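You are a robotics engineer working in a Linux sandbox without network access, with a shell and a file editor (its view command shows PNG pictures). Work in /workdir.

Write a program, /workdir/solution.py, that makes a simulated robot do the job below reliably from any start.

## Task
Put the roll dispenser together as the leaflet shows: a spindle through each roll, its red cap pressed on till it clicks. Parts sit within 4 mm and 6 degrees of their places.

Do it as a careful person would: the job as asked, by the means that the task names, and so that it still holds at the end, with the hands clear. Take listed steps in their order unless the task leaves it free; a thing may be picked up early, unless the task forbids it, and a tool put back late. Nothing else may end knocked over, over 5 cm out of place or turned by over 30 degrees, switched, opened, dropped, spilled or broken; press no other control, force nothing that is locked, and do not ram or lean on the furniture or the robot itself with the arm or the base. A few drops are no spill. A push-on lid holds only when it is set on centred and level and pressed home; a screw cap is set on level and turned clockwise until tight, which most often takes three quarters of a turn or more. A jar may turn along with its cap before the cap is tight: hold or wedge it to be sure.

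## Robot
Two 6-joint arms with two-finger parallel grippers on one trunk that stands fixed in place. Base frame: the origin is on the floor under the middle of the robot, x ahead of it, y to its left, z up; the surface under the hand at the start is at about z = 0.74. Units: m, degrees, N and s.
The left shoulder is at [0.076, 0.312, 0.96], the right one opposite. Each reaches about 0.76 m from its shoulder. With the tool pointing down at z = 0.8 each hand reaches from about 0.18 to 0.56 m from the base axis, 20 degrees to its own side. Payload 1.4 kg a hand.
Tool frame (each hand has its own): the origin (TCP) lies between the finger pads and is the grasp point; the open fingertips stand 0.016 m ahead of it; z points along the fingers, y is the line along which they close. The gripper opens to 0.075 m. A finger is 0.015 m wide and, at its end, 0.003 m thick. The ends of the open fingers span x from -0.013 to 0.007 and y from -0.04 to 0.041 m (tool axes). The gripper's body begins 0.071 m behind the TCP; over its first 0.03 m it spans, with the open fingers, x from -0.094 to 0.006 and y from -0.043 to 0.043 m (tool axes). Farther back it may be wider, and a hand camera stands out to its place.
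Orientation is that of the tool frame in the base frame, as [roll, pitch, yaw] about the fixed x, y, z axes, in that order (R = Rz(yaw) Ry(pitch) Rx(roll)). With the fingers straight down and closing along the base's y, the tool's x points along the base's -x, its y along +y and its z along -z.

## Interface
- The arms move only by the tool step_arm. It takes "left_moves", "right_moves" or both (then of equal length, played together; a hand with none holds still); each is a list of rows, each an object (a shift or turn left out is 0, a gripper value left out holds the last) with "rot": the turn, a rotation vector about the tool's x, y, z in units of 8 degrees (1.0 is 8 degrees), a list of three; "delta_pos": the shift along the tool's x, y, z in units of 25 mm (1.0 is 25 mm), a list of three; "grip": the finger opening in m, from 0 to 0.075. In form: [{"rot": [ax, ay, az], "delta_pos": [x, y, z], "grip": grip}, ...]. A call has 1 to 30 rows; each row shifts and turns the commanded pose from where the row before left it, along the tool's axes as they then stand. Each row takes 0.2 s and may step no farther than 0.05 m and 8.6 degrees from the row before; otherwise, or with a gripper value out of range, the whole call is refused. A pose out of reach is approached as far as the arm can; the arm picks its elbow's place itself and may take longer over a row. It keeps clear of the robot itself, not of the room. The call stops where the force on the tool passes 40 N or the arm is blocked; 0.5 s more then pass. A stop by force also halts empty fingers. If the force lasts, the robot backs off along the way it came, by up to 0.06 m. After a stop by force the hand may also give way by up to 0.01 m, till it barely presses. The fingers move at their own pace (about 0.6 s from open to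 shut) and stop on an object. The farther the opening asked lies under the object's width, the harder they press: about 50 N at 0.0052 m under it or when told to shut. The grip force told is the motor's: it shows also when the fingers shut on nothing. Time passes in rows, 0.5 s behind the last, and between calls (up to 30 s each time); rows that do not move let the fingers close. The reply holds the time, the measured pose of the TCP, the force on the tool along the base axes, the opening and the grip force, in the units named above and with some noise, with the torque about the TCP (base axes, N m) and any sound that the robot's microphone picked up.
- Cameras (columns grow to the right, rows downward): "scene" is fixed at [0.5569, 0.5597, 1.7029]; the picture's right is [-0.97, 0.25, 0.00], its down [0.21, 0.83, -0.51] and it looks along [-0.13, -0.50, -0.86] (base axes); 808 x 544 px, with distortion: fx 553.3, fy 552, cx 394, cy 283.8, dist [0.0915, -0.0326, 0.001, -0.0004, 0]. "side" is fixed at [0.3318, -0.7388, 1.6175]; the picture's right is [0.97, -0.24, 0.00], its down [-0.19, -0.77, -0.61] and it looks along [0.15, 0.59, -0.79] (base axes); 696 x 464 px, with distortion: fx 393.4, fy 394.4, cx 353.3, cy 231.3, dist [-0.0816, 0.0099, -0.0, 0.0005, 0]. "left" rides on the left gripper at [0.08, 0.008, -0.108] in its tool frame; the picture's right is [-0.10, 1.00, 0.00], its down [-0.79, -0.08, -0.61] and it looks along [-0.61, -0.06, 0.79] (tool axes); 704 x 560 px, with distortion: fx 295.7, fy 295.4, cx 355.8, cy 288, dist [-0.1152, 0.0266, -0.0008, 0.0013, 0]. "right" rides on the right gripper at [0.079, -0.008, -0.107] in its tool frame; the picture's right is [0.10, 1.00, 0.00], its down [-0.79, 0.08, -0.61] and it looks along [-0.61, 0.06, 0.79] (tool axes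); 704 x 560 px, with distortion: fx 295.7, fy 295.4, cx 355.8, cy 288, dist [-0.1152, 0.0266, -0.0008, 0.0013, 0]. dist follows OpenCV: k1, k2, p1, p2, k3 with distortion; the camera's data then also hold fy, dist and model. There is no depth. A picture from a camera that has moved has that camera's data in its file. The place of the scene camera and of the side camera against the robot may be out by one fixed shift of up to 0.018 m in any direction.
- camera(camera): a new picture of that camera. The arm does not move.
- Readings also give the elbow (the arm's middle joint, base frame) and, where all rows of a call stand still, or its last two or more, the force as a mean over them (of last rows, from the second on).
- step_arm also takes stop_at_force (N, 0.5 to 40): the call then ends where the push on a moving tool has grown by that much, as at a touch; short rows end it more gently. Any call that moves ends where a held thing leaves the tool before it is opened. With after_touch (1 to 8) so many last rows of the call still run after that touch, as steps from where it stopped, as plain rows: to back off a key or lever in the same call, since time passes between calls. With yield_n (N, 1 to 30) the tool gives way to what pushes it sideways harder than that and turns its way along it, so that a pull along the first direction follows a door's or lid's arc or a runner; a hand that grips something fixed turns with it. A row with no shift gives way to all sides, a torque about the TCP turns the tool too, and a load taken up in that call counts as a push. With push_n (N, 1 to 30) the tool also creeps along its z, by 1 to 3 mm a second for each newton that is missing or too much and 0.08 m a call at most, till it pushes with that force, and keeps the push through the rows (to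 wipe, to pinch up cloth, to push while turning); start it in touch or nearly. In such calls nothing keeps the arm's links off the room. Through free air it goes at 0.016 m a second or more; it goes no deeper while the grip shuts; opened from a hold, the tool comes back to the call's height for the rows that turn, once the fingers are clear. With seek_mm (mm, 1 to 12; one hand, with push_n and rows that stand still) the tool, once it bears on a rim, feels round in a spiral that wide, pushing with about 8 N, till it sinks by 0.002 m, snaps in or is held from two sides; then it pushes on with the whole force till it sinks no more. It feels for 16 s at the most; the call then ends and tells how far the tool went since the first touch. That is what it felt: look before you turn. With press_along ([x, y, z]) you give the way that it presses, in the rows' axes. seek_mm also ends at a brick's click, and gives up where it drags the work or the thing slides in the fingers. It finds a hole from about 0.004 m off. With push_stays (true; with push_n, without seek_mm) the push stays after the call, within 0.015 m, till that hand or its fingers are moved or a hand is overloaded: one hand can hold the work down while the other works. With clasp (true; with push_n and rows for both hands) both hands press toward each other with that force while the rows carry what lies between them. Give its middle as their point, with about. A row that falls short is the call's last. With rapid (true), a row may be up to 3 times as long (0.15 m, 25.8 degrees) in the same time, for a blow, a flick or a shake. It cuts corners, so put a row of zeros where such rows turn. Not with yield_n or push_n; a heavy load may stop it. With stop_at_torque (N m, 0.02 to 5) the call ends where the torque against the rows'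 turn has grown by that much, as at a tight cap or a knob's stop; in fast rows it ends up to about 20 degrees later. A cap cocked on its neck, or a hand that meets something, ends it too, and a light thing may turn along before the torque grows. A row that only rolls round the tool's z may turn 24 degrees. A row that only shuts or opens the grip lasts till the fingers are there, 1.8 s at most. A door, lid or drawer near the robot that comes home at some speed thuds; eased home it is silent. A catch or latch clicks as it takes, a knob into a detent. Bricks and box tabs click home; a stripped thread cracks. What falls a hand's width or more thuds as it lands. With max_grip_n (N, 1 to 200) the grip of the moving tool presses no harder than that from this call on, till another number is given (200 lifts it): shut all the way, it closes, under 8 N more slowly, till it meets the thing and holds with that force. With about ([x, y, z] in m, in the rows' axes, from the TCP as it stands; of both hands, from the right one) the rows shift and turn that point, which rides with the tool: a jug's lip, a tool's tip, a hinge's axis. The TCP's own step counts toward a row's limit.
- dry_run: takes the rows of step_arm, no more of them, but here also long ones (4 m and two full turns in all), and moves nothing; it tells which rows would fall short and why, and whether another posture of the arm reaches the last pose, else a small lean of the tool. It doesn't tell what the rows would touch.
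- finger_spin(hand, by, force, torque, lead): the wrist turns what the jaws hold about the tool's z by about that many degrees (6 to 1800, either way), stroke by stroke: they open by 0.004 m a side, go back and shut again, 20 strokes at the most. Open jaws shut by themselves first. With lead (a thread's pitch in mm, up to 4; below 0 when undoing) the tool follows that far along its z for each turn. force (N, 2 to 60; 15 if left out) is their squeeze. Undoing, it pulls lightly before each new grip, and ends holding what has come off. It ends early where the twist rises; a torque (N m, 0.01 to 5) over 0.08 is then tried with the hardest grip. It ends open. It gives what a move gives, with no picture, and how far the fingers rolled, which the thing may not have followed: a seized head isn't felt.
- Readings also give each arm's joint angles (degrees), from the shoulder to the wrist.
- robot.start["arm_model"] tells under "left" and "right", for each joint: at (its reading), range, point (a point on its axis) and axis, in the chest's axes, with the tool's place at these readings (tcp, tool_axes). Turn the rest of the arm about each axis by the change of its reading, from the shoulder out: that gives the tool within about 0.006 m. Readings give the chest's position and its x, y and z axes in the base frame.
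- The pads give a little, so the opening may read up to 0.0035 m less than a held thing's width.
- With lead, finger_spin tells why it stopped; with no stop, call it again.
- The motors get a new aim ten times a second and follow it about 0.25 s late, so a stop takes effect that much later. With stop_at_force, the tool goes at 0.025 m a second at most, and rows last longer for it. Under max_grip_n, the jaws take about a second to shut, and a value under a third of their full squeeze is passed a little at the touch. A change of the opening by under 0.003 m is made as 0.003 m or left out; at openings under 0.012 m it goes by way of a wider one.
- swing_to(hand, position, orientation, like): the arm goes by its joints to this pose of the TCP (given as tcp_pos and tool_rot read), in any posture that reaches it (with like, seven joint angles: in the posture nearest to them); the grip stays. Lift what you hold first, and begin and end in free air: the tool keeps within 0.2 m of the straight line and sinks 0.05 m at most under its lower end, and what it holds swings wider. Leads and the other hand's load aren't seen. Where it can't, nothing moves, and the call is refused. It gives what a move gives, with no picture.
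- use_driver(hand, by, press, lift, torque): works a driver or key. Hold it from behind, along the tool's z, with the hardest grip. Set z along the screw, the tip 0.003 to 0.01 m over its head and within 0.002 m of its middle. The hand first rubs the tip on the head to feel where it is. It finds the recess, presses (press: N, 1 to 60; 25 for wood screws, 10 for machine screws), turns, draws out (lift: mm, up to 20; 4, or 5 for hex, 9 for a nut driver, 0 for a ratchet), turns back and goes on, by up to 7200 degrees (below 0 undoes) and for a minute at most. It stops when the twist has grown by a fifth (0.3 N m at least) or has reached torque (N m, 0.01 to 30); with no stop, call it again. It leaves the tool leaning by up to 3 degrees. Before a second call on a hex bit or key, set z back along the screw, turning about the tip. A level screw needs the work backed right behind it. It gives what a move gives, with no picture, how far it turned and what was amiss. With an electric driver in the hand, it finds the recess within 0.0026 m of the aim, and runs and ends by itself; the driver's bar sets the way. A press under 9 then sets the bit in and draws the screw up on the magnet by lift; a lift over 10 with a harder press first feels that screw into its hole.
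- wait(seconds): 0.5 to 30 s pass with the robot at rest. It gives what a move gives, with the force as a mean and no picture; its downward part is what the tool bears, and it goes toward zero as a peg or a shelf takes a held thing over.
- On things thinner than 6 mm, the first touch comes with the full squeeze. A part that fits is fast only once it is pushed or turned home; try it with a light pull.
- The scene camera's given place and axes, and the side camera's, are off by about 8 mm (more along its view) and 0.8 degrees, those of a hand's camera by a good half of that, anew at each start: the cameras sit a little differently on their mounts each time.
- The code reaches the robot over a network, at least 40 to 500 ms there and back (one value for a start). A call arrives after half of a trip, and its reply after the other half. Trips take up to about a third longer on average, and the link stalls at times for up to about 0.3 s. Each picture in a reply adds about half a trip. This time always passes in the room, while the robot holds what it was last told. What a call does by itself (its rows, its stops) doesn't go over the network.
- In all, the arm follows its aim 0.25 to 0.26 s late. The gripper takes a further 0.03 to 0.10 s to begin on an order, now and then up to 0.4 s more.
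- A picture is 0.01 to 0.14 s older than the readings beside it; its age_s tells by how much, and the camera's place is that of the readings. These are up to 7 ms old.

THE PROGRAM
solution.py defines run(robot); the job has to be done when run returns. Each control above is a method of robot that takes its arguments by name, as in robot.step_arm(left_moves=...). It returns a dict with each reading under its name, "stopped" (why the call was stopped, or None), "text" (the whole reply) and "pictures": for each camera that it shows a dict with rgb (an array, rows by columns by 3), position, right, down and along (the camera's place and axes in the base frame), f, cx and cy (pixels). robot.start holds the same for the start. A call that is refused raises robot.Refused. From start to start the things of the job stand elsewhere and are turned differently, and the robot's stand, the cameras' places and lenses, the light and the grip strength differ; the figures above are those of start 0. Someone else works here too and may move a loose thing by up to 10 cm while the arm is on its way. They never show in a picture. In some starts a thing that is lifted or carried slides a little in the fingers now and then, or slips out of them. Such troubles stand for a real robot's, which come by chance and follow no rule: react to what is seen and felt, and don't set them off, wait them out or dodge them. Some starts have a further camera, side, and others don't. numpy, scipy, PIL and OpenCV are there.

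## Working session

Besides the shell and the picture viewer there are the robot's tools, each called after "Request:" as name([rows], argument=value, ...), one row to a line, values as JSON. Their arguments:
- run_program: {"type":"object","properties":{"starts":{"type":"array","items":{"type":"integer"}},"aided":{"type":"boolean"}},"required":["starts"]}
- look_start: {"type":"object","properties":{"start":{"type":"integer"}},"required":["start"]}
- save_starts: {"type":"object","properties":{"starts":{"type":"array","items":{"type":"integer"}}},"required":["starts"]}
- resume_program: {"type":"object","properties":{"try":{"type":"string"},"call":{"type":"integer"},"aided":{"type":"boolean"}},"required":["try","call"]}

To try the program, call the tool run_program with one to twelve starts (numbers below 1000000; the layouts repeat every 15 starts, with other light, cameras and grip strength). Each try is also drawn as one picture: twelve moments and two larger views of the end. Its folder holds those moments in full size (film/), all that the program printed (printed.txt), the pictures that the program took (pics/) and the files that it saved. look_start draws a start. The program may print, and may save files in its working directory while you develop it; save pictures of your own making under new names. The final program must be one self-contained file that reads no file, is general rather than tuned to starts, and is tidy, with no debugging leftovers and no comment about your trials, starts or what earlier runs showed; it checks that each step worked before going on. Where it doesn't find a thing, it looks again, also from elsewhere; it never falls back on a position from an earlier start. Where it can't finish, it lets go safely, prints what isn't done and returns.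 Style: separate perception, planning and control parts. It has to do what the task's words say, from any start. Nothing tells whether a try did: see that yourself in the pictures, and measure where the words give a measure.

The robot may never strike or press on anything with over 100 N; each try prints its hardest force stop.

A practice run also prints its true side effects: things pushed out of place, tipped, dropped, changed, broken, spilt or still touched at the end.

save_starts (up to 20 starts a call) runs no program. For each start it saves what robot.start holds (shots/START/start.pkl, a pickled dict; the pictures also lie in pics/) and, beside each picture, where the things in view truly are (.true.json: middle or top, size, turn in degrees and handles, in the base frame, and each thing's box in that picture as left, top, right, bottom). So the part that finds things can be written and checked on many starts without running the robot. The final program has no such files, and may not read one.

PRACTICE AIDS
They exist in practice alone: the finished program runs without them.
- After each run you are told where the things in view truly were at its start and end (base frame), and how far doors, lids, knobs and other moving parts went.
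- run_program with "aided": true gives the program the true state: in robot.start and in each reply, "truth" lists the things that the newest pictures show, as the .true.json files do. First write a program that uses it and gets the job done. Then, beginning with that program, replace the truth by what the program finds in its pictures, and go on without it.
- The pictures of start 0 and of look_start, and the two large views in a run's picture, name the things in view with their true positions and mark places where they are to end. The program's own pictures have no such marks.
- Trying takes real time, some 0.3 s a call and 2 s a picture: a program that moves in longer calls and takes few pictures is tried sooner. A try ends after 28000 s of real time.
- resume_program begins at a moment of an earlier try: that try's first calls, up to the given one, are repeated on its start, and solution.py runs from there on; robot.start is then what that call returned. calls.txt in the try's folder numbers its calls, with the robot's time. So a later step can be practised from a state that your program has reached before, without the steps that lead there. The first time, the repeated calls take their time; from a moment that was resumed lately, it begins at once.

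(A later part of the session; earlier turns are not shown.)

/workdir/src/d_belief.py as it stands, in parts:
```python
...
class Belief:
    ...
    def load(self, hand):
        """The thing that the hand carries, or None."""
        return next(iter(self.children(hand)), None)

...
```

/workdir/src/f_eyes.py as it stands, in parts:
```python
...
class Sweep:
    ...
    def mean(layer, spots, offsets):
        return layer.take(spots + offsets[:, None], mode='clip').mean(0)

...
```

```bash
cat /tmp/bash_jobs.1000/78e3823c489a/stdout /tmp/bash_jobs.1000/78e3823c489a/stderr
```

```text
449 259
WRONG
140 1 side 1 0 e65 a0 m0.67 c0.62 sh0.94 ends0.65 ev286 dark0.32 nb0.67 [ 0.  -0.1 -0.1  0.  -0.7 -0.7] [0.2 0.5 0.7 0.3 0.  0.  0.  0.3]
140 1 side 1 1 e65 a0 m0.66 c0.62 sh0.94 ends0.62 ev281 dark0.32 nb0.67 [ 0.  -0.1 -0.1  0.  -0.7 -0.7] [0.2 0.5 0.7 0.3 0.  0.  0.  0.3]
140 1 side 1 0 e66 a-180 m0.65 c0.55 sh0.92 ends0.70 ev243 dark0.00 nb0.67 [-0.3 -0.3  0.1 -0.2  0.1  0.1] [0.5 0.7 0.7 0.  0.  0.  0.  0.3]
140 1 side 1 1 e66 a-180 m0.65 c0.55 sh0.92 ends0.73 ev243 dark0.00 nb0.67 [-0.3 -0.3  0.1 -0.2  0.1  0.1] [0.5 0.7 0.7 0.  0.  0.  0.  0.3]
140 11 side 1 0 e54 a-0 m0.66 c0.62 sh0.94 ends0.65 ev282 dark0.32 nb0.67 [-0.  -0.1 -0.1 -0.  -0.7 -0.7] [0.2 0.5 0.7 0.3 0.  0.  0.  0.3]
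140 11 side 1 1 e54 a-0 m0.65 c0.62 sh0.94 ends0.61 ev276 dark0.32 nb0.67 [-0.  -0.1 -0.1 -0.  -0.7 -0.7] [0.2 0.5 0.7 0.3 0.  0.  0.  0.3]
140 11 side 1 0 e54 a180 m0.65 c0.56 sh0.92 ends0.73 ev247 dark0.00 nb0.67 [-0.4 -0.3  0.1 -0.2  0.1  0.1] [0.5 0.7 0.7 0.  0.  0.  0.  0.3]
140 11 side 1 1 e54 a180 m0.65 c0.56 sh0.92 ends0.74 ev238 dark0.00 nb0.67 [-0.4 -0.3  0.1 -0.2  0.1  0.1] [0.5 0.7 0.7 0.  0.  0.  0.  0.3]
146 0 scene 0 0 e10 a179 m0.66 c0.77 sh1.00 ends0.51 ev310 dark0.20 nb0.95 [-0.4 -0.5 -0.5 -0.1 -0.1 -0.1] [0.3 1.  1.  0.2 0.  0.  0.  0. ]
146 1 side 0 0 e4 a180 m0.72 c0.85 sh0.78 ends0.88 ev272 dark0.00 nb1.00 [0.1 0.2 0.2 0.1 0.1 0.1] [1. 1. 1. 0. 0. 0. 0. 0.]
146 1 side 0 1 e4 a180 m0.73 c0.85 sh0.79 ends0.89 ev298 dark0.00 nb1.00 [0.1 0.2 0.2 0.1 0.1 0.1] [1. 1. 1. 0. 0. 0. 0. 0.]
146 4 scene 0 0 e5 a179 m0.65 c0.76 sh1.00 ends0.47 ev297 dark0.29 nb0.92 [-0.5 -0.6 -0.6 -0.1 -0.2 -0.1] [0.2 0.9 0.9 0.3 0.  0.  0.  0.1]
146 5 side 0 0 e7 a180 m0.75 c0.84 sh0.77 ends0.90 ev289 dark0.00 nb1.00 [0.1 0.1 0.2 0.1 0.1 0.1] [1. 1. 1. 0. 0. 0. 0. 0.]
146 5 side 0 1 e7 a180 m0.74 c0.85 sh0.78 ends0.91 ev302 dark0.00 nb1.00 [0.1 0.2 0.2 0.1 0.1 0.1] [1. 1. 1. 0. 0. 0. 0. 0.]
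146 10 scene 0 0 e8 a179 m0.65 c0.77 sh1.00 ends0.47 ev302 dark0.29 nb0.92 [-0.5 -0.6 -0.6 -0.1 -0.2 -0.1] [0.2 0.9 0.9 0.3 0.  0.  0.  0.1]
146 10 scene 0 1 e8 a179 m0.64 c0.76 sh1.00 ends0.46 ev294 dark0.26 nb0.93 [-0.5 -0.6 -0.5 -0.1 -0.2 -0.1] [0.2 0.9 0.9 0.3 0.  0.  0.  0.1]
146 11 side 0 0 e9 a180 m0.74 c0.85 sh0.77 ends0.93 ev287 dark0.00 nb1.00 [0.1 0.1 0.1 0.1 0.1 0.1] [1. 1. 1. 0. 0. 0. 0. 0.]
146 11 side 0 1 e9 a180 m0.74 c0.85 sh0.77 ends0.91 ev285 dark0.00 nb1.00 [0.1 0.1 0.2 0.1 0.1 0.1] [1. 1. 1. 0. 0. 0. 0. 0.]
158 0 scene 0 0 e25 a-0 m0.89 c0.92 sh1.00 ends0.94 ev603 dark1.00 nb1.00 [-0.9 -0.7 -0.7 -1.5 -1.4 -1.4] [0.  0.2 1.  1.  0.  0.  0.  0. ]
158 0 scene 0 1 e25 a-0 m0.90 c0.92 sh1.00 ends0.94 ev611 dark1.00 nb1.00 [-0.9 -0.7 -0.7 -1.4 -1.4 -1.4] [0.  0.2 1.  1.  0.  0.  0.  0. ]
166 0 scene 0 0 e49 a179 m0.68 c0.77 sh1.00 ends0.57 ev300 dark0.00 nb1.00 [ 0.3  0.1 -0.1  0.  -0.  -0.2] [0.7 1.  1.  0.  0.  0.  0.  0. ]
166 0 scene 0 1 e50 a179 m0.68 c0.77 sh1.00 ends0.56 ev303 dark0.00 nb1.00 [ 0.3  0.1 -0.3  0.2 -0.   0. ] [0.8 1.  1.  0.  0.  0.  0.  0. ]
168 0 scene 0 0 e14 a180 m0.69 c0.82 sh0.89 ends0.60 ev293 dark0.00 nb0.67 [ 0.4  0.3 -0.4  0.2  0.2 -0.2] [0.7 0.7 0.7 0.  0.  0.  0.  0.3]
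168 0 scene 0 1 e4 a180 m0.72 c0.85 sh0.92 ends0.66 ev327 dark0.05 nb0.68 [-0.4  0.2 -0.5  0.4  0.3 -0.3] [0.5 0.7 0.7 0.1 0.  0.  0.  0.3]
172 1 side 0 0 e9 a180 m0.70 c0.78 sh0.93 ends0.75 ev358 dark0.00 nb0.74 [-0.  -0.2 -0.2  0.3  0.3  0.1] [0.6 0.8 0.8 0.  0.  0.  0.  0.3]
172 1 side 0 1 e9 a180 m0.71 c0.78 sh0.93 ends0.75 ev367 dark0.00 nb0.74 [-0.  -0.2 -0.2  0.3  0.3  0.1] [0.6 0.8 0.8 0.  0.  0.  0.  0.3]
172 5 side 0 0 e2 a179 m0.71 c0.78 sh0.93 ends0.75 ev367 dark0.00 nb0.72 [-0.  -0.1 -0.2  0.3  0.3  0. ] [0.6 0.7 0.7 0.  0.  0.  0.  0.3]
172 5 side 0 1 e2 a179 m0.71 c0.78 sh0.93 ends0.75 ev368 dark0.00 nb0.72 [-0.  -0.1 -0.2  0.3  0.3  0. ] [0.6 0.7 0.7 0.  0.  0.  0.  0.3]
172 11 left 0 0 e6 a179 m0.73 c0.68 sh0.62 ends0.49 ev238 dark0.00 nb0.67 [ 0.3  0.3 -0.2  0.2  0.2 -0.1] [0.7 0.7 0.7 0.  0.  0.  0.  0.3]
176 1 side 0 0 e19 a179 m0.79 c0.88 sh0.79 ends0.91 ev377 dark0.00 nb1.00 [0.1 0.2 0.1 0.1 0.1 0.1] [1. 1. 1. 0. 0. 0. 0. 0.]
176 1 side 0 1 e19 a179 m0.79 c0.88 sh0.79 ends0.91 ev374 dark0.00 nb1.00 [0.1 0.2 0.1 0.1 0.1 0.1] [1. 1. 1. 0. 0. 0. 0. 0.]
176 5 side 0 0 e14 a179 m0.80 c0.88 sh0.79 ends0.91 ev386 dark0.00 nb1.00 [0.1 0.2 0.2 0.1 0.1 0.1] [1. 1. 1. 0. 0. 0. 0. 0.]
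176 5 side 0 1 e14 a179 m0.80 c0.88 sh0.79 ends0.91 ev384 dark0.00 nb1.00 [0.1 0.2 0.2 0.1 0.1 0.1] [1. 1. 1. 0. 0. 0. 0. 0.]
176 11 side 0 0 e10 a179 m0.79 c0.88 sh0.79 ends0.91 ev380 dark0.00 nb1.00 [0.1 0.2 0.2 0.1 0.1 0.1] [1. 1. 1. 0. 0. 0. 0. 0.]
176 11 side 0 1 e10 a179 m0.79 c0.88 sh0.79 ends0.91 ev377 dark0.00 nb1.00 [0.1 0.2 0.2 0.1 0.1 0.1] [1. 1. 1. 0. 0. 0. 0. 0.]
138 0 scene 0 0 e22 a-0 m0.72 c0.93 sh1.00 ends0.85 ev408 dark0.81 nb1.00 [-0.9 -0.4 -0.9 -0.7 -0.6 -0.7] [0.  0.5 1.  0.8 0.  0.  0.  0. ]
138 0 scene 0 1 e22 a-0 m0.72 c0.92 sh1.00 ends0.82 ev407 dark0.81 nb1.00 [-0.9 -0.4 -0.9 -0.7 -0.6 -0.7] [0.  0.5 1.  0.8 0.  0.  0.  0. ]
142 1 side 0 0 e11 a180 m0.85 c0.77 sh0.95 ends0.78 ev541 dark0.00 nb0.67 [ 0.1  0.3 -0.2  0.3  0.3 -0.1] [0.7 0.7 0.7 0.  0.  0.  0.  0.3]
142 1 side 0 1 e11 a180 m0.85 c0.77 sh0.95 ends0.79 ev538 dark0.00 nb0.67 [ 0.1  0.3 -0.2  0.3  0.3 -0.1] [0.7 0.7 0.7 0.  0.  0.  0.  0.3]
142 4 scene 0 0 e4 a179 m0.68 c0.77 sh1.00 ends0.53 ev311 dark0.29 nb0.61 [-0.6 -0.5 -0.4 -0.6 -0.4 -0.4] [0.  0.5 0.6 0.3 0.  0.  0.  0.4]
142 4 scene 0 1 e4 a179 m0.73 c0.79 sh1.00 ends0.54 ev362 dark0.21 nb0.61 [-0.6 -0.5 -0.4 -0.4 -0.4 -0.4] [0.  0.6 0.6 0.2 0.  0.  0.  0.4]
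142 5 side 0 0 e5 a179 m0.84 c0.77 sh0.95 ends0.76 ev529 dark0.00 nb0.67 [ 0.1  0.2 -0.3  0.2  0.3 -0.1] [0.6 0.7 0.7 0.  0.  0.  0.  0.3]
142 5 side 0 1 e5 a179 m0.84 c0.77 sh0.95 ends0.77 ev532 dark0.00 nb0.67 [ 0.1  0.2 -0.3  0.2  0.3 -0.1] [0.6 0.7 0.7 0.  0.  0.  0.  0.3]
142 10 scene 0 0 e6 a178 m0.66 c0.78 sh1.00 ends0.56 ev288 dark0.06 nb0.69 [-0.7 -0.6 -0.4 -0.4 -0.3 -0.3] [0.  0.5 0.5 0.1 0.  0.  0.  0.3]
142 10 scene 0 1 e5 a178 m0.64 c0.78 sh1.00 ends0.55 ev268 dark0.05 nb0.71 [-0.7 -0.7 -0.4 -0.4 -0.3 -0.3] [0.  0.5 0.5 0.  0.  0.  0.  0.3]
142 11 side 0 0 e9 a179 m0.84 c0.77 sh0.95 ends0.73 ev531 dark0.00 nb0.67 [ 0.1  0.2 -0.3  0.2  0.3 -0.1] [0.6 0.7 0.7 0.  0.  0.  0.  0.3]
142 11 side 0 1 e9 a179 m0.84 c0.77 sh0.95 ends0.74 ev529 dark0.00 nb0.67 [ 0.1  0.2 -0.3  0.2  0.3 -0.1] [0.6 0.7 0.7 0.  0.  0.  0.  0.3]
147 4 scene 3 1 e16 a180 m0.74 c0.74 sh0.60 ends0.51 ev228 dark0.13 nb0.83 [ 0.3  0.1 -0.1  0.2 -0.4 -0.5] [0.6 1.  1.  0.1 0.  0.  0.  0. ]
154 11 side 0 0 e9 a180 m0.82 c0.84 sh0.78 ends0.91 ev373 dark0.00 nb1.00 [0.2 0.2 0.2 0.2 0.1 0.1] [1. 1. 1. 0. 0. 0. 0. 0.]
154 11 side 0 1 e9 a180 m0.82 c0.84 sh0.78 ends0.91 ev376 dark0.00 nb1.00 [0.2 0.2 0.2 0.2 0.2 0.1] [1. 1. 1. 0. 0. 0. 0. 0.]
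163 2 left 0 0 e11 a180 m0.75 c0.76 sh0.61 ends0.66 ev228 dark0.12 nb0.65 [-0.2 -0.1 -0.7 -0.5 -0.5 -1.1] [0.1 0.7 0.7 0.3 0.  0.  0.3 0. ]
163 2 left 0 1 e8 a180 m0.77 c0.75 sh0.62 ends0.53 ev241 dark0.45 nb0.65 [-0.5 -0.5 -1.1 -0.9 -0.9 -0.8] [0.  0.4 0.9 0.7 0.  0.  0.1 0. ]
163 4 scene 1 0 e25 a0 m0.82 c0.83 sh0.56 ends0.68 ev295 dark0.00 nb1.00 [-0.  -0.1  0.  -0.1 -0.2 -0.1] [0.6 1.  1.  0.  0.  0.  0.  0. ]
167 0 scene 0 0 e5 a180 m0.67 c0.81 sh0.94 ends0.79 ev260 dark0.01 nb0.67 [-0.3  0.4 -0.4  0.4  0.2 -0.3] [0.5 0.7 0.7 0.  0.  0.  0.  0.3]
167 0 scene 0 1 e6 a-180 m0.67 c0.81 sh0.94 ends0.80 ev258 dark0.01 nb0.67 [-0.3  0.4 -0.4  0.4  0.2 -0.3] [0.5 0.7 0.7 0.  0.  0.  0.  0.3]
167 4 scene 0 0 e2 a180 m0.67 c0.81 sh0.94 ends0.75 ev258 dark0.00 nb0.67 [-0.3  0.4 -0.4  0.3  0.2 -0.3] [0.5 0.7 0.7 0.  0.  0.  0.  0.3]
167 4 scene 0 1 e2 a180 m0.67 c0.81 sh0.93 ends0.77 ev260 dark0.00 nb0.67 [-0.3  0.4 -0.4  0.3  0.2 -0.3] [0.5 0.7 0.7 0.  0.  0.  0.  0.3]
167 10 scene 0 0 e3 a180 m0.66 c0.81 sh0.94 ends0.80 ev256 dark0.00 nb0.67 [-0.3  0.4 -0.4  0.4  0.2 -0.3] [0.5 0.7 0.7 0.  0.  0.  0.  0.3]
167 10 scene 0 1 e3 a180 m0.66 c0.81 sh0.94 ends0.76 ev258 dark0.00 nb0.67 [-0.3  0.4 -0.4  0.4  0.2 -0.3] [0.5 0.7 0.7 0.  0.  0.  0.  0.3]
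169 0 scene 0 0 e5 a-179 m0.70 c0.75 sh0.98 ends0.69 ev367 dark0.00 nb1.00 [0.2 0.2 0.2 0.2 0.1 0. ] [1. 1. 1. 0. 0. 0. 0. 0.]
169 0 scene 0 1 e7 a-179 m0.71 c0.76 sh0.98 ends0.71 ev382 dark0.00 nb1.00 [0.3 0.2 0.2 0.2 0.1 0. ] [1. 1. 1. 0. 0. 0. 0. 0.]
169 1 side 0 0 e8 a-180 m0.66 c0.78 sh1.00 ends0.57 ev330 dark0.44 nb0.99 [-0.7 -0.7 -0.6 -0.3 -0.2 -0.2] [0.1 0.8 1.  0.4 0.  0.  0.  0. ]
169 1 side 0 1 e8 a-180 m0.67 c0.78 sh1.00 ends0.58 ev332 dark0.44 nb0.99 [-0.7 -0.7 -0.6 -0.3 -0.2 -0.2] [0.1 0.8 1.  0.4 0.  0.  0.  0. ]
169 2 left 0 0 e3 a-180 m0.80 c0.97 sh0.66 ends0.93 ev290 dark0.00 nb1.00 [0.3 0.3 0.2 0.2 0.2 0.3] [1. 1. 1. 0. 0. 0. 0. 0.]
169 2 left 0 1 e3 a-180 m0.80 c0.97 sh0.66 ends0.93 ev290 dark0.00 nb1.00 [0.3 0.3 0.2 0.2 0.2 0.3] [1. 1. 1. 0. 0. 0. 0. 0.]
169 4 scene 0 0 e1 a-179 m0.68 c0.92 sh0.74 ends0.89 ev252 dark0.00 nb1.00 [0.3 0.2 0.2 0.2 0.1 0.1] [1. 1. 1. 0. 0. 0. 0. 0.]
169 4 scene 0 1 e1 a-179 m0.68 c0.92 sh0.74 ends0.86 ev251 dark0.00 nb1.00 [0.3 0.2 0.2 0.2 0.1 0.1] [1. 1. 1. 0. 0. 0. 0. 0.]
169 4 scene 1 0 e30 a-179 m0.65 c0.80 sh0.75 ends0.68 ev218 dark0.00 nb1.00 [0.2 0.3 0.2 0.2 0.3 0.3] [1. 1. 1. 0. 0. 0. 0. 0.]
169 4 scene 1 1 e2 a-179 m0.71 c0.83 sh0.79 ends0.80 ev308 dark0.00 nb1.00 [0.3 0.2 0.2 0.2 0.1 0.1] [1. 1. 1. 0. 0. 0. 0. 0.]
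169 7 right 0 0 e3 a-179 m0.77 c0.89 sh0.55 ends0.83 ev239 dark0.00 nb0.67 [-1.3  0.1  0.  -1.3  0.   0. ] [0.6 0.7 1.  0.3 0.  0.  0.  0. ]
169 10 scene 0 0 e2 a-179 m0.67 c0.92 sh0.71 ends0.82 ev233 dark0.00 nb1.00 [0.2 0.2 0.2 0.2 0.1 0.1] [1. 1. 1. 0. 0. 0. 0. 0.]
169 10 scene 0 1 e2 a-179 m0.67 c0.92 sh0.72 ends0.81 ev234 dark0.00 nb1.00 [0.2 0.2 0.2 0.2 0.1 0.1] [1. 1. 1. 0. 0. 0. 0. 0.]
173 8 left 2 0 e35 a179 m0.71 c0.59 sh0.66 ends0.52 ev215 dark0.00 nb1.00 [ 0.  -0.1 -0.1  0.1 -0.1  0. ] [0.7 1.  1.  0.  0.  0.  0.  0. ]
175 1 side 0 0 e25 a-0 m0.78 c0.91 sh1.00 ends0.90 ev440 dark0.96 nb1.00 [-1.  -0.8 -0.6 -1.1 -1.1 -1. ] [0.  0.1 1.  1.  0.  0.  0.  0. ]
RIGHT not dark
146 6 right 0 0 e8 a-0 m0.71 c0.86 sh0.85 ends0.99 ev300 dark0.18 nb0.67 [-0.6 -0.5 -0.6 -0.3 -0.4 -0.4] [0.  0.9 1.  0.3 0.  0.  0.  0. ]
146 6 right 0 1 e7 a-0 m0.71 c0.86 sh0.85 ends1.00 ev300 dark0.18 nb0.67 [-0.6 -0.5 -0.6 -0.3 -0.4 -0.4] [0.  0.9 1.  0.3 0.  0.  0.  0. ]
149 0 scene 0 0 e13 a1 m0.85 c0.87 sh1.00 ends0.99 ev509 dark0.26 nb1.00 [-0.4 -0.4 -0.4 -0.6 -0.5 -0.5] [0.  1.  1.  0.3 0.  0.  0.  0. ]
149 0 scene 0 1 e13 a1 m0.85 c0.87 sh1.00 ends1.00 ev511 dark0.26 nb1.00 [-0.4 -0.4 -0.4 -0.6 -0.5 -0.5] [0.  1.  1.  0.3 0.  0.  0.  0. ]
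149 4 scene 0 0 e2 a0 m0.82 c0.87 sh1.00 ends0.99 ev483 dark0.26 nb1.00 [-0.4 -0.4 -0.3 -0.6 -0.5 -0.5] [0.  1.  1.  0.3 0.  0.  0.  0. ]
149 4 scene 0 1 e2 a0 m0.81 c0.87 sh1.00 ends0.99 ev476 dark0.26 nb1.00 [-0.4 -0.4 -0.3 -0.6 -0.5 -0.5] [0.  1.  1.  0.3 0.  0.  0.  0. ]
149 7 right 0 0 e9 a0 m0.86 c0.91 sh0.67 ends0.87 ev359 dark0.35 nb0.67 [-0.  -0.3 -0.4  0.  -0.8 -1.2] [0.  0.4 0.7 0.3 0.  0.  0.  0.3]
149 7 right 0 1 e9 a0 m0.87 c0.91 sh0.67 ends0.88 ev369 dark0.35 nb0.67 [-0.  -0.3 -0.4  0.  -0.8 -1.2] [0.  0.4 0.7 0.3 0.  0.  0.  0.3]
149 10 scene 0 0 e9 a0 m0.81 c0.88 sh1.00 ends1.00 ev468 dark0.25 nb1.00 [-0.4 -0.4 -0.4 -0.6 -0.5 -0.4] [0.  0.9 1.  0.2 0.  0.  0.  0. ]
149 10 scene 0 1 e9 a0 m0.81 c0.88 sh1.00 ends1.00 ev468 dark0.25 nb1.00 [-0.4 -0.4 -0.4 -0.6 -0.5 -0.4] [0.  0.9 1.  0.2 0.  0.  0.  0. ]
151 4 scene 2 1 e19 a-0 m0.75 c0.83 sh0.58 ends0.54 ev243 dark0.17 nb1.00 [-0.3 -0.2 -0.1 -1.1 -0.2 -0.3] [0.2 0.8 1.  0.2 0.  0.  0.  0. ]
155 1 side 0 0 e11 a-0 m0.80 c0.82 sh1.00 ends0.69 ev450 dark0.37 nb1.00 [-0.1 -0.   0.1 -0.5 -0.7 -0.6] [0.4 0.9 1.  0.4 0.  0.  0.  0. ]
155 1 side 0 1 e11 a-0 m0.80 c0.82 sh1.00 ends0.69 ev446 dark0.37 nb1.00 [-0.1 -0.   0.1 -0.5 -0.7 -0.6] [0.4 0.9 1.  0.4 0.  0.  0.  0. ]
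155 5 side 0 0 e5 a-0 m0.80 c0.82 sh1.00 ends0.69 ev446 dark0.37 nb1.00 [-0.1 -0.   0.1 -0.5 -0.7 -0.6] [0.4 0.9 1.  0.4 0.  0.  0.  0. ]
155 5 side 0 1 e5 a-0 m0.80 c0.82 sh1.00 ends0.70 ev449 dark0.37 nb1.00 [-0.1 -0.   0.1 -0.5 -0.7 -0.6] [0.4 0.9 1.  0.4 0.  0.  0.  0. ]
158 3 right 0 0 e5 a-0 m0.76 c0.92 sh0.90 ends0.88 ev367 dark0.00 nb1.00 [-0.3 -0.2 -0.3 -0.3 -0.2 -0.3] [0.1 1.  1.  0.  0.  0.  0.  0. ]
158 3 right 0 1 e5 a-0 m0.75 c0.92 sh0.90 ends0.88 ev361 dark0.00 nb1.00 [-0.3 -0.2 -0.3 -0.3 -0.2 -0.3] [0.1 1.  1.  0.  0.  0.  0.  0. ]
164 0 scene 0 0 e13 a0 m0.73 c0.87 sh1.00 ends0.98 ev387 dark0.13 nb1.00 [-0.4 -0.4 -0.4 -0.4 -0.4 -0.4] [0.  1.  1.  0.1 0.  0.  0.  0. ]
164 0 scene 0 1 e13 a0 m0.73 c0.87 sh1.00 ends0.97 ev386 dark0.13 nb1.00 [-0.4 -0.4 -0.4 -0.4 -0.4 -0.4] [0.  1.  1.  0.1 0.  0.  0.  0. ]
164 4 scene 0 0 e4 a0 m0.73 c0.87 sh1.00 ends0.98 ev389 dark0.14 nb1.00 [-0.4 -0.4 -0.4 -0.4 -0.4 -0.4] [0.  1.  1.  0.1 0.  0.  0.  0. ]
164 4 scene 0 1 e4 a0 m0.73 c0.87 sh1.00 ends0.98 ev389 dark0.14 nb1.00 [-0.4 -0.4 -0.4 -0.4 -0.4 -0.4] [0.  1.  1.  0.1 0.  0.  0.  0. ]
164 7 right 0 0 e9 a-0 m0.93 c0.89 sh0.69 ends0.90 ev434 dark0.33 nb0.67 [-1.8 -0.1 -0.3 -1.1 -0.8 -1. ] [0.1 0.4 1.  0.7 0.  0.  0.  0. ]
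164 7 right 0 1 e9 a-0 m0.93 c0.89 sh0.69 ends0.90 ev434 dark0.33 nb0.67 [-1.8 -0.1 -0.3 -1.1 -0.8 -1. ] [0.1 0.4 1.  0.7 0.  0.  0.  0. ]
164 10 scene 0 0 e7 a0 m0.72 c0.93 sh1.00 ends0.97 ev346 dark0.12 nb1.00 [-0.4 -0.4 -0.4 -0.4 -0.4 -0.4] [0.  1.  1.  0.1 0.  0.  0.  0. ]
164 10 scene 0 1 e7 a0 m0.72 c0.93 sh1.00 ends0.98 ev352 dark0.12 nb1.00 [-0.4 -0.4 -0.4 -0.4 -0.4 -0.4] [0.  1.  1.  0.1 0.  0.  0.  0. ]
168 3 right 0 0 e4 a-0 m0.86 c0.93 sh0.73 ends0.97 ev398 dark0.30 nb1.00 [-0.4 -0.4 -0.5 -0.4 -0.5 -0.5] [0.  1.  1.  0.3 0.  0.  0.  0. ]
168 3 right 0 1 e4 a-1 m0.86 c0.93 sh0.73 ends0.97 ev398 dark0.30 nb1.00 [-0.4 -0.4 -0.5 -0.4 -0.5 -0.5] [0.  1.  1.  0.3 0.  0.  0.  0. ]
168 10 left 0 1 e10 a-1 m0.64 c0.85 sh0.69 ends0.57 ev205 dark0.17 nb0.17 [-0.8 -0.6 -1.9 -0.8 -0.1 -0.9] [0.  0.1 0.5 0.5 0.  0.  0.5 0. ]
172 11 left 0 0 e10 a-0 m0.75 c0.83 sh0.56 ends0.55 ev239 dark0.00 nb0.00 [ 0.  -0.1 -2.1  0.  -0.1 -1.3] [0.  0.  0.  0.  0.  0.  0.7 0. ]
172 11 left 2 1 e10 a-1 m0.75 c0.84 sh0.56 ends0.54 ev239 dark0.00 nb0.00 [ 0.  -0.1 -2.1  0.  -0.1 -1.3] [0.  0.  0.  0.  0.  0.  0.7 0. ]
174 7 right 0 0 e9 a0 m0.90 c0.81 sh0.76 ends0.98 ev424 dark0.28 nb0.33 [-1.  -1.2 -0.8 -0.6 -1.2 -0.9] [0.  0.2 1.  0.9 0.  0.  0.  0. ]
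174 7 right 0 1 e9 a0 m0.90 c0.81 sh0.76 ends0.98 ev426 dark0.28 nb0.33 [-1.  -1.2 -0.8 -0.6 -1.2 -0.9] [0.  0.2 1.  0.9 0.  0.  0.  0. ]
138 1 side 0 0 e14 a-0 m0.74 c0.80 sh0.63 ends0.79 ev276 dark0.09 nb0.33 [ 0.3 -1.2 -0.5  0.3 -1.  -0.4] [0.3 0.7 1.  0.4 0.  0.  0.  0. ]
138 1 side 0 1 e14 a0 m0.75 c0.80 sh0.64 ends0.79 ev288 dark0.05 nb0.33 [ 0.3 -1.1 -0.4  0.3 -1.  -0.4] [0.3 0.7 1.  0.4 0.  0.  0.  0. ]
138 5 side 0 0 e5 a-1 m0.77 c0.86 sh0.71 ends0.94 ev346 dark0.33 nb0.33 [ 0.5 -0.3 -0.7  0.3 -0.3 -0.7] [0.3 0.8 1.  0.3 0.  0.  0.  0. ]
138 5 side 0 1 e5 a-1 m0.77 c0.86 sh0.71 ends0.93 ev341 dark0.33 nb0.33 [ 0.5 -0.3 -0.7  0.3 -0.3 -0.7] [0.3 0.8 1.  0.3 0.  0.  0.  0. ]
142 2 left 0 0 e8 a0 m0.69 c0.97 sh0.87 ends0.75 ev312 dark0.33 nb0.67 [-0.2 -0.3 -0.4 -0.2 -1.1 -1.1] [0.1 0.7 1.  0.3 0.  0.  0.  0. ]
142 2 left 0 1 e8 a0 m0.69 c0.96 sh0.88 ends0.75 ev312 dark0.33 nb0.67 [-0.2 -0.3 -0.4 -0.2 -1.1 -1.1] [0.1 0.7 1.  0.3 0.  0.  0.  0. ]
147 4 scene 0 0 e8 a0 m0.81 c0.92 sh0.53 ends0.60 ev261 dark0.00 nb0.00 [-0.4 -0.5 -0.4 -1.1 -0.9 -0.9] [0.  0.5 1.  0.6 0.  0.  0.  0. ]
147 4 scene 0 1 e15 a0 m0.82 c0.92 sh0.54 ends0.77 ev275 dark0.00 nb0.00 [-1.1 -0.9 -0.9 -0.9 -0.9 -0.9] [0.  0.1 1.  1.  0.  0.  0.  0. ]
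147 4 scene 3 0 e18 a0 m0.85 c0.92 sh0.55 ends0.88 ev293 dark0.00 nb0.00 [-1.1 -1.  -0.9 -0.7 -0.9 -0.7] [0.  0.2 1.  1.  0.  0.  0.  0. ]
147 4 scene 3 1 e16 a0 m0.84 c0.92 sh0.54 ends0.83 ev289 dark0.00 nb0.00 [-1.1 -0.9 -0.9 -0.9 -0.9 -0.9] [0.  0.1 1.  1.  0.  0.  0.  0. ]
150 0 scene 0 0 e7 a0 m0.75 c0.86 sh0.62 ends1.00 ev286 dark0.33 nb0.83 [-0.4 -0.5 -0.5 -0.5 -0.5 -0.5] [0.  1.  1.  0.4 0.  0.  0.  0. ]
150 0 scene 0 1 e7 a-0 m0.75 c0.86 sh0.62 ends1.00 ev285 dark0.33 nb0.83 [-0.4 -0.5 -0.5 -0.5 -0.5 -0.5] [0.  1.  1.  0.4 0.  0.  0.  0. ]
150 4 scene 0 0 e4 a0 m0.75 c0.86 sh0.59 ends1.00 ev272 dark0.33 nb0.83 [-0.4 -0.5 -0.5 -0.5 -0.5 -0.5] [0.  1.  1.  0.4 0.  0.  0.  0. ]
150 4 scene 0 1 e4 a0 m0.75 c0.86 sh0.60 ends1.00 ev272 dark0.33 nb0.83 [-0.4 -0.5 -0.5 -0.5 -0.5 -0.5] [0.  1.  1.  0.4 0.  0.  0.  0. ]
152 6 right 0 0 e6 a-1 m0.67 c0.82 sh0.88 ends0.85 ev258 dark0.33 nb0.67 [-0.5 -0.5 -0.7 -0.5 -0.5 -1. ] [0.  0.7 1.  0.6 0.  0.  0.  0. ]
152 6 right 0 1 e6 a-1 m0.68 c0.82 sh0.88 ends0.86 ev268 dark0.33 nb0.67 [-0.5 -0.5 -0.7 -0.5 -0.5 -1. ] [0.  0.7 1.  0.6 0.  0.  0.  0. ]
156 3 right 0 0 e10 a0 m0.84 c0.86 sh0.90 ends0.83 ev474 dark0.01 nb0.67 [-0.3 -0.4 -1.2 -0.3 -0.4 -1.4] [0.  0.7 1.  0.3 0.  0.  0.  0. ]
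156 3 right 0 1 e10 a0 m0.85 c0.86 sh0.90 ends0.84 ev478 dark0.01 nb0.67 [-0.3 -0.4 -1.2 -0.3 -0.4 -1.4] [0.  0.7 1.  0.3 0.  0.  0.  0. ]
156 6 right 0 0 e13 a-0 m0.82 c0.79 sh0.94 ends0.77 ev471 dark0.06 nb0.67 [-0.3 -0.4 -1.2 -0.3 -0.4 -1.3] [0.  0.7 1.  0.4 0.  0.  0.  0. ]
156 6 right 0 1 e13 a-0 m0.82 c0.79 sh0.94 ends0.73 ev464 dark0.06 nb0.67 [-0.3 -0.4 -1.2 -0.3 -0.4 -1.3] [0.  0.7 1.  0.4 0.  0.  0.  0. ]
163 2 left 0 0 e9 a-0 m0.93 c0.94 sh0.57 ends1.00 ev367 dark0.19 nb0.33 [-0.5 -1.7 -0.4 -0.1 -0.8 -1. ] [0.1 0.5 0.7 0.4 0.  0.  0.  0. ]
163 2 left 0 1 e9 a-0 m0.93 c0.94 sh0.57 ends1.00 ev366 dark0.19 nb0.33 [-0.5 -1.7 -0.4 -0.1 -0.8 -1. ] [0.1 0.5 0.7 0.4 0.  0.  0.  0. ]
167 6 right 0 0 e5 a-0 m0.66 c0.82 sh0.88 ends0.87 ev239 dark0.39 nb0.83 [-0.5 -0.5 -0.6 -0.5 -0.5 -0.9] [0.  0.8 1.  0.6 0.  0.  0.  0. ]
167 6 right 0 1 e5 a-0 m0.67 c0.82 sh0.88 ends0.87 ev246 dark0.39 nb0.83 [-0.5 -0.5 -0.6 -0.5 -0.5 -0.9] [0.  0.8 1.  0.6 0.  0.  0.  0. ]
169 2 left 0 0 e3 a1 m0.83 c0.94 sh0.66 ends0.84 ev339 dark0.33 nb0.67 [ 0.1 -0.3 -0.3  0.1 -1.2 -1.1] [0.3 0.7 1.  0.3 0.  0.  0.  0. ]
169 2 left 0 1 e3 a1 m0.83 c0.94 sh0.66 ends0.84 ev339 dark0.33 nb0.67 [ 0.1 -0.3 -0.3  0.1 -1.2 -1.1] [0.3 0.7 1.  0.3 0.  0.  0.  0. ]
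169 4 scene 0 0 e2 a1 m0.71 c0.98 sh0.71 ends0.91 ev260 dark0.00 nb0.00 [-1.8 -0.5 -0.9 -1.8 -2.1 -0.8] [0.  0.2 1.  0.9 0.  0.  0.  0. ]
169 4 scene 0 1 e1 a1 m0.70 c0.98 sh0.71 ends0.91 ev255 dark0.00 nb0.00 [-1.8 -0.5 -0.9 -1.8 -2.1 -0.8] [0.  0.2 1.  0.9 0.  0.  0.  0. ]
169 4 scene 1 1 e2 a1 m0.71 c0.99 sh0.73 ends0.97 ev271 dark0.00 nb0.00 [-1.8 -1.1 -0.9 -1.8 -2.1 -1. ] [0. 0. 1. 1. 0. 0. 0. 0.]
169 7 right 0 0 e3 a1 m0.78 c0.89 sh0.57 ends0.82 ev264 dark0.33 nb0.33 [-0.7 -0.5 -0.9 -0.9 -0.9 -1.1] [0.  0.2 0.7 0.6 0.  0.  0.  0. ]
169 7 right 0 1 e3 a1 m0.79 c0.88 sh0.58 ends0.83 ev271 dark0.33 nb0.33 [-0.7 -0.5 -0.9 -0.9 -0.9 -1.1] [0.  0.2 0.7 0.6 0.  0.  0.  0. ]
169 10 scene 0 0 e2 a1 m0.70 c0.98 sh0.68 ends0.91 ev248 dark0.00 nb0.00 [-1.8 -0.4 -0.8 -1.8 -2.  -0.8] [0.  0.2 1.  0.9 0.  0.  0.  0. ]
169 10 scene 0 1 e2 a1 m0.70 c0.99 sh0.69 ends0.94 ev248 dark0.00 nb0.00 [-1.7 -0.4 -0.8 -1.8 -2.  -0.8] [0.  0.2 1.  0.9 0.  0.  0.  0. ]
169 10 scene 1 1 e5 a1 m0.71 c0.99 sh0.72 ends0.94 ev264 dark0.00 nb0.00 [-1.9 -1.2 -1.  -1.6 -2.  -0.9] [0. 0. 1. 1. 0. 0. 0. 0.]
171 3 right 0 0 e5 a-1 m0.88 c0.87 sh0.88 ends0.86 ev505 dark0.00 nb0.50 [-0.2 -0.3 -1.1 -0.2 -0.3 -1.2] [0.1 0.7 1.  0.3 0.  0.  0.  0. ]
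171 3 right 0 1 e5 a-1 m0.87 c0.87 sh0.88 ends0.87 ev499 dark0.00 nb0.50 [-0.2 -0.3 -1.1 -0.2 -0.3 -1.2] [0.1 0.7 1.  0.3 0.  0.  0.  0. ]
171 4 scene 0 0 e4 a-1 m0.67 c0.87 sh0.88 ends0.99 ev320 dark0.02 nb0.67 [-0.2 -0.3 -0.4 -0.1 -0.4 -0.4] [0.  0.7 0.7 0.  0.  0.  0.  0.3]
171 4 scene 0 1 e4 a-1 m0.67 c0.87 sh0.88 ends0.99 ev317 dark0.02 nb0.67 [-0.2 -0.3 -0.4 -0.1 -0.4 -0.4] [0.  0.7 0.7 0.  0.  0.  0.  0.3]
171 5 side 0 0 e3 a-2 m0.82 c0.85 sh0.69 ends0.97 ev373 dark0.02 nb0.33 [ 0.5 -0.3 -0.4  0.5 -0.3 -0.4] [0.3 1.  1.  0.  0.  0.  0.  0. ]
171 5 side 0 1 e3 a-2 m0.82 c0.85 sh0.69 ends0.98 ev374 dark0.02 nb0.33 [ 0.5 -0.3 -0.4  0.5 -0.3 -0.4] [0.3 1.  1.  0.  0.  0.  0.  0. ]
171 6 right 0 0 e5 a-2 m0.84 c0.85 sh0.92 ends0.79 ev477 dark0.00 nb0.67 [-0.2 -0.3 -1.1 -0.2 -0.3 -1. ] [0.  0.7 1.  0.3 0.  0.  0.  0. ]
171 6 right 0 1 e5 a-2 m0.84 c0.86 sh0.92 ends0.79 ev480 dark0.00 nb0.67 [-0.2 -0.3 -1.1 -0.2 -0.3 -1. ] [0.1 0.7 1.  0.3 0.  0.  0.  0. ]
171 10 scene 0 0 e17 a-1 m0.67 c0.87 sh0.88 ends0.98 ev317 dark0.03 nb0.67 [-0.2 -0.3 -0.4 -0.1 -0.4 -0.4] [0.  0.7 0.7 0.  0.  0.  0.  0.3]
171 10 scene 0 1 e17 a-1 m0.67 c0.87 sh0.88 ends0.98 ev319 dark0.01 nb0.67 [-0.2 -0.3 -0.4 -0.1 -0.4 -0.3] [0.  0.7 0.7 0.  0.  0.  0.  0.3]
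171 11 side 0 0 e17 a-1 m0.82 c0.85 sh0.74 ends0.95 ev401 dark0.01 nb0.33 [ 0.5 -0.5 -0.3  0.4 -0.3 -0.4] [0.3 1.  1.  0.1 0.  0.  0.  0. ]
171 11 side 0 1 e17 a-2 m0.82 c0.85 sh0.73 ends0.95 ev401 dark0.01 nb0.33 [ 0.5 -0.5 -0.3  0.4 -0.3 -0.4] [0.3 1.  1.  0.1 0.  0.  0.  0. ]
173 3 right 0 0 e9 a-0 m0.78 c0.87 sh0.89 ends0.92 ev383 dark0.39 nb1.00 [-0.6 -0.4 -0.5 -0.5 -0.5 -0.5] [0.  1.  1.  0.4 0.  0.  0.  0. ]
173 3 right 0 1 e9 a-0 m0.77 c0.87 sh0.89 ends0.92 ev375 dark0.39 nb1.00 [-0.6 -0.4 -0.5 -0.5 -0.5 -0.5] [0.  1.  1.  0.4 0.  0.  0.  0. ]
173 8 left 0 0 e9 a-0 m0.81 c0.85 sh0.63 ends0.82 ev286 dark0.00 nb0.00 [-0.1 -0.3 -1.1 -0.1 -0.3 -1.1] [0.  0.  0.  0.  0.  0.  0.7 0.3]
173 8 left 0 1 e9 a-1 m0.79 c0.85 sh0.63 ends0.77 ev278 dark0.00 nb0.00 [-0.1 -0.3 -1.1 -0.1 -0.2 -1.1] [0.  0.  0.  0.  0.  0.  0.6 0.3]
173 8 left 2 1 e10 a-1 m0.78 c0.86 sh0.63 ends0.76 ev270 dark0.00 nb0.00 [-0.1 -0.3 -1.1 -0.1 -0.1 -1. ] [0.1 0.2 0.2 0.  0.  0.  0.5 0.3]
173 9 left 0 1 e8 a-2 m0.71 c0.79 sh0.66 ends0.91 ev232 dark0.17 nb0.17 [-0.6 -0.6 -0.8 -0.5 -0.6 -0.6] [0.  0.8 1.  0.7 0.  0.  0.  0. ]
175 8 left 0 0 e8 a0 m0.84 c0.84 sh0.62 ends0.73 ev320 dark0.00 nb0.00 [-0.1 -1.9 -0.4 -0.1 -1.8 -0.4] [0.  0.3 0.3 0.1 0.  0.  0.7 0. ]
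175 8 left 0 1 e8 a0 m0.82 c0.85 sh0.62 ends0.64 ev308 dark0.00 nb0.00 [-0.1 -1.9 -0.1 -0.1 -1.8 -0.4] [0.1 0.3 0.3 0.  0.  0.  0.7 0. ]
175 8 left 2 1 e10 a0 m0.79 c0.84 sh0.61 ends0.73 ev285 dark0.00 nb0.00 [-0.1 -1.9 -0.4 -0.1 -1.7 -0.6] [0.  0.3 0.3 0.1 0.  0.  0.7 0. ]
[0.7 0.8 0.9] [0.6 0.7 0.8 0.9]

real	15m31.950s
user	29m59.250s
sys	0m3.344s
```

```bash
cd /workdir && python3 - <<'E'
import pickle,numpy as np,collections
R=sum((pickle.load(open(f'/workdir/v/rest{k}.pkl','rb')) for k in (0,1)),[])
P=collections.defaultdict(list)
for r in R: P[r['s'],r['k']].append(r)
def sim(test,after):
    res=collections.defaultdict(list); bad=[]
    for (s,k),rs in P.items():
        for g in sorted({r['g'] for r in rs}):
            c=[]; prev=None
            for r in [r for r in rs if r['g']==g]:
                ok=r['bel'] and r['m']*r['share']>.42
                if ok and not(r['it']==1 and prev is not None and prev[1] and prev[0]['it']==0 and abs((prev[0]['a']-r['a']+180)%360-180)<20): c.append(r)
                prev=(r,ok)
            if not after: c=[r for r in c if test(r)]
            if c:
                b=max(c,key=lambda r:r['ev'])
                if test(b):
                    right=b['e']<30 and abs(b['a'])<6; res[s].append(right)
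                    if not right: bad.append((s,k,b['cam'],round(b['e']),round(b['a']),round(b['m'],2)))
                    break
    n=[sum(v) for v in res.values()]
    return 'starts %d min %d mean %.1f'%(len(n),min(n),np.mean(n)),sorted(n)[:6],bad
dim=lambda r:max(r['dark'],(r['cols'][2]-r['cols'][0])*r['sh'])
print('old',sim(lambda r:r['dark']>.4,False))
print('dark after',sim(lambda r:r['dark']>.4,True))
for t in (.4,.5,.55,.6,.65): print(t,sim(lambda r:r['dark']>.4 or dim(r)>t,True))
for t in (.4,.5): print('only',t,sim(lambda r:dim(r)>t,True))
E
```

```text
old ('starts 30 min 4 mean 6.1', [np.int64(4), np.int64(4), np.int64(4), np.int64(5), np.int64(5), np.int64(5)], [])
dark after ('starts 30 min 4 mean 6.0', [np.int64(4), np.int64(4), np.int64(4), np.int64(5), np.int64(5), np.int64(5)], [])
0.4 ('starts 31 min 4 mean 6.7', [np.int64(4), np.int64(4), np.int64(5), np.int64(5), np.int64(5), np.int64(5)], [])
0.5 ('starts 31 min 1 mean 6.5', [np.int64(1), np.int64(4), np.int64(5), np.int64(5), np.int64(5), np.int64(5)], [])
0.55 ('starts 31 min 1 mean 6.5', [np.int64(1), np.int64(4), np.int64(5), np.int64(5), np.int64(5), np.int64(5)], [])
0.6 ('starts 31 min 1 mean 6.5', [np.int64(1), np.int64(4), np.int64(5), np.int64(5), np.int64(5), np.int64(5)], [])
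0.65 ('starts 30 min 4 mean 6.6', [np.int64(4), np.int64(4), np.int64(5), np.int64(5), np.int64(5), np.int64(5)], [])
only 0.4 ('starts 31 min 4 mean 6.7', [np.int64(4), np.int64(4), np.int64(5), np.int64(5), np.int64(5), np.int64(5)], [])
only 0.5 ('starts 31 min 1 mean 6.5', [np.int64(1), np.int64(4), np.int64(5), np.int64(5), np.int64(5), np.int64(5)], [])
```

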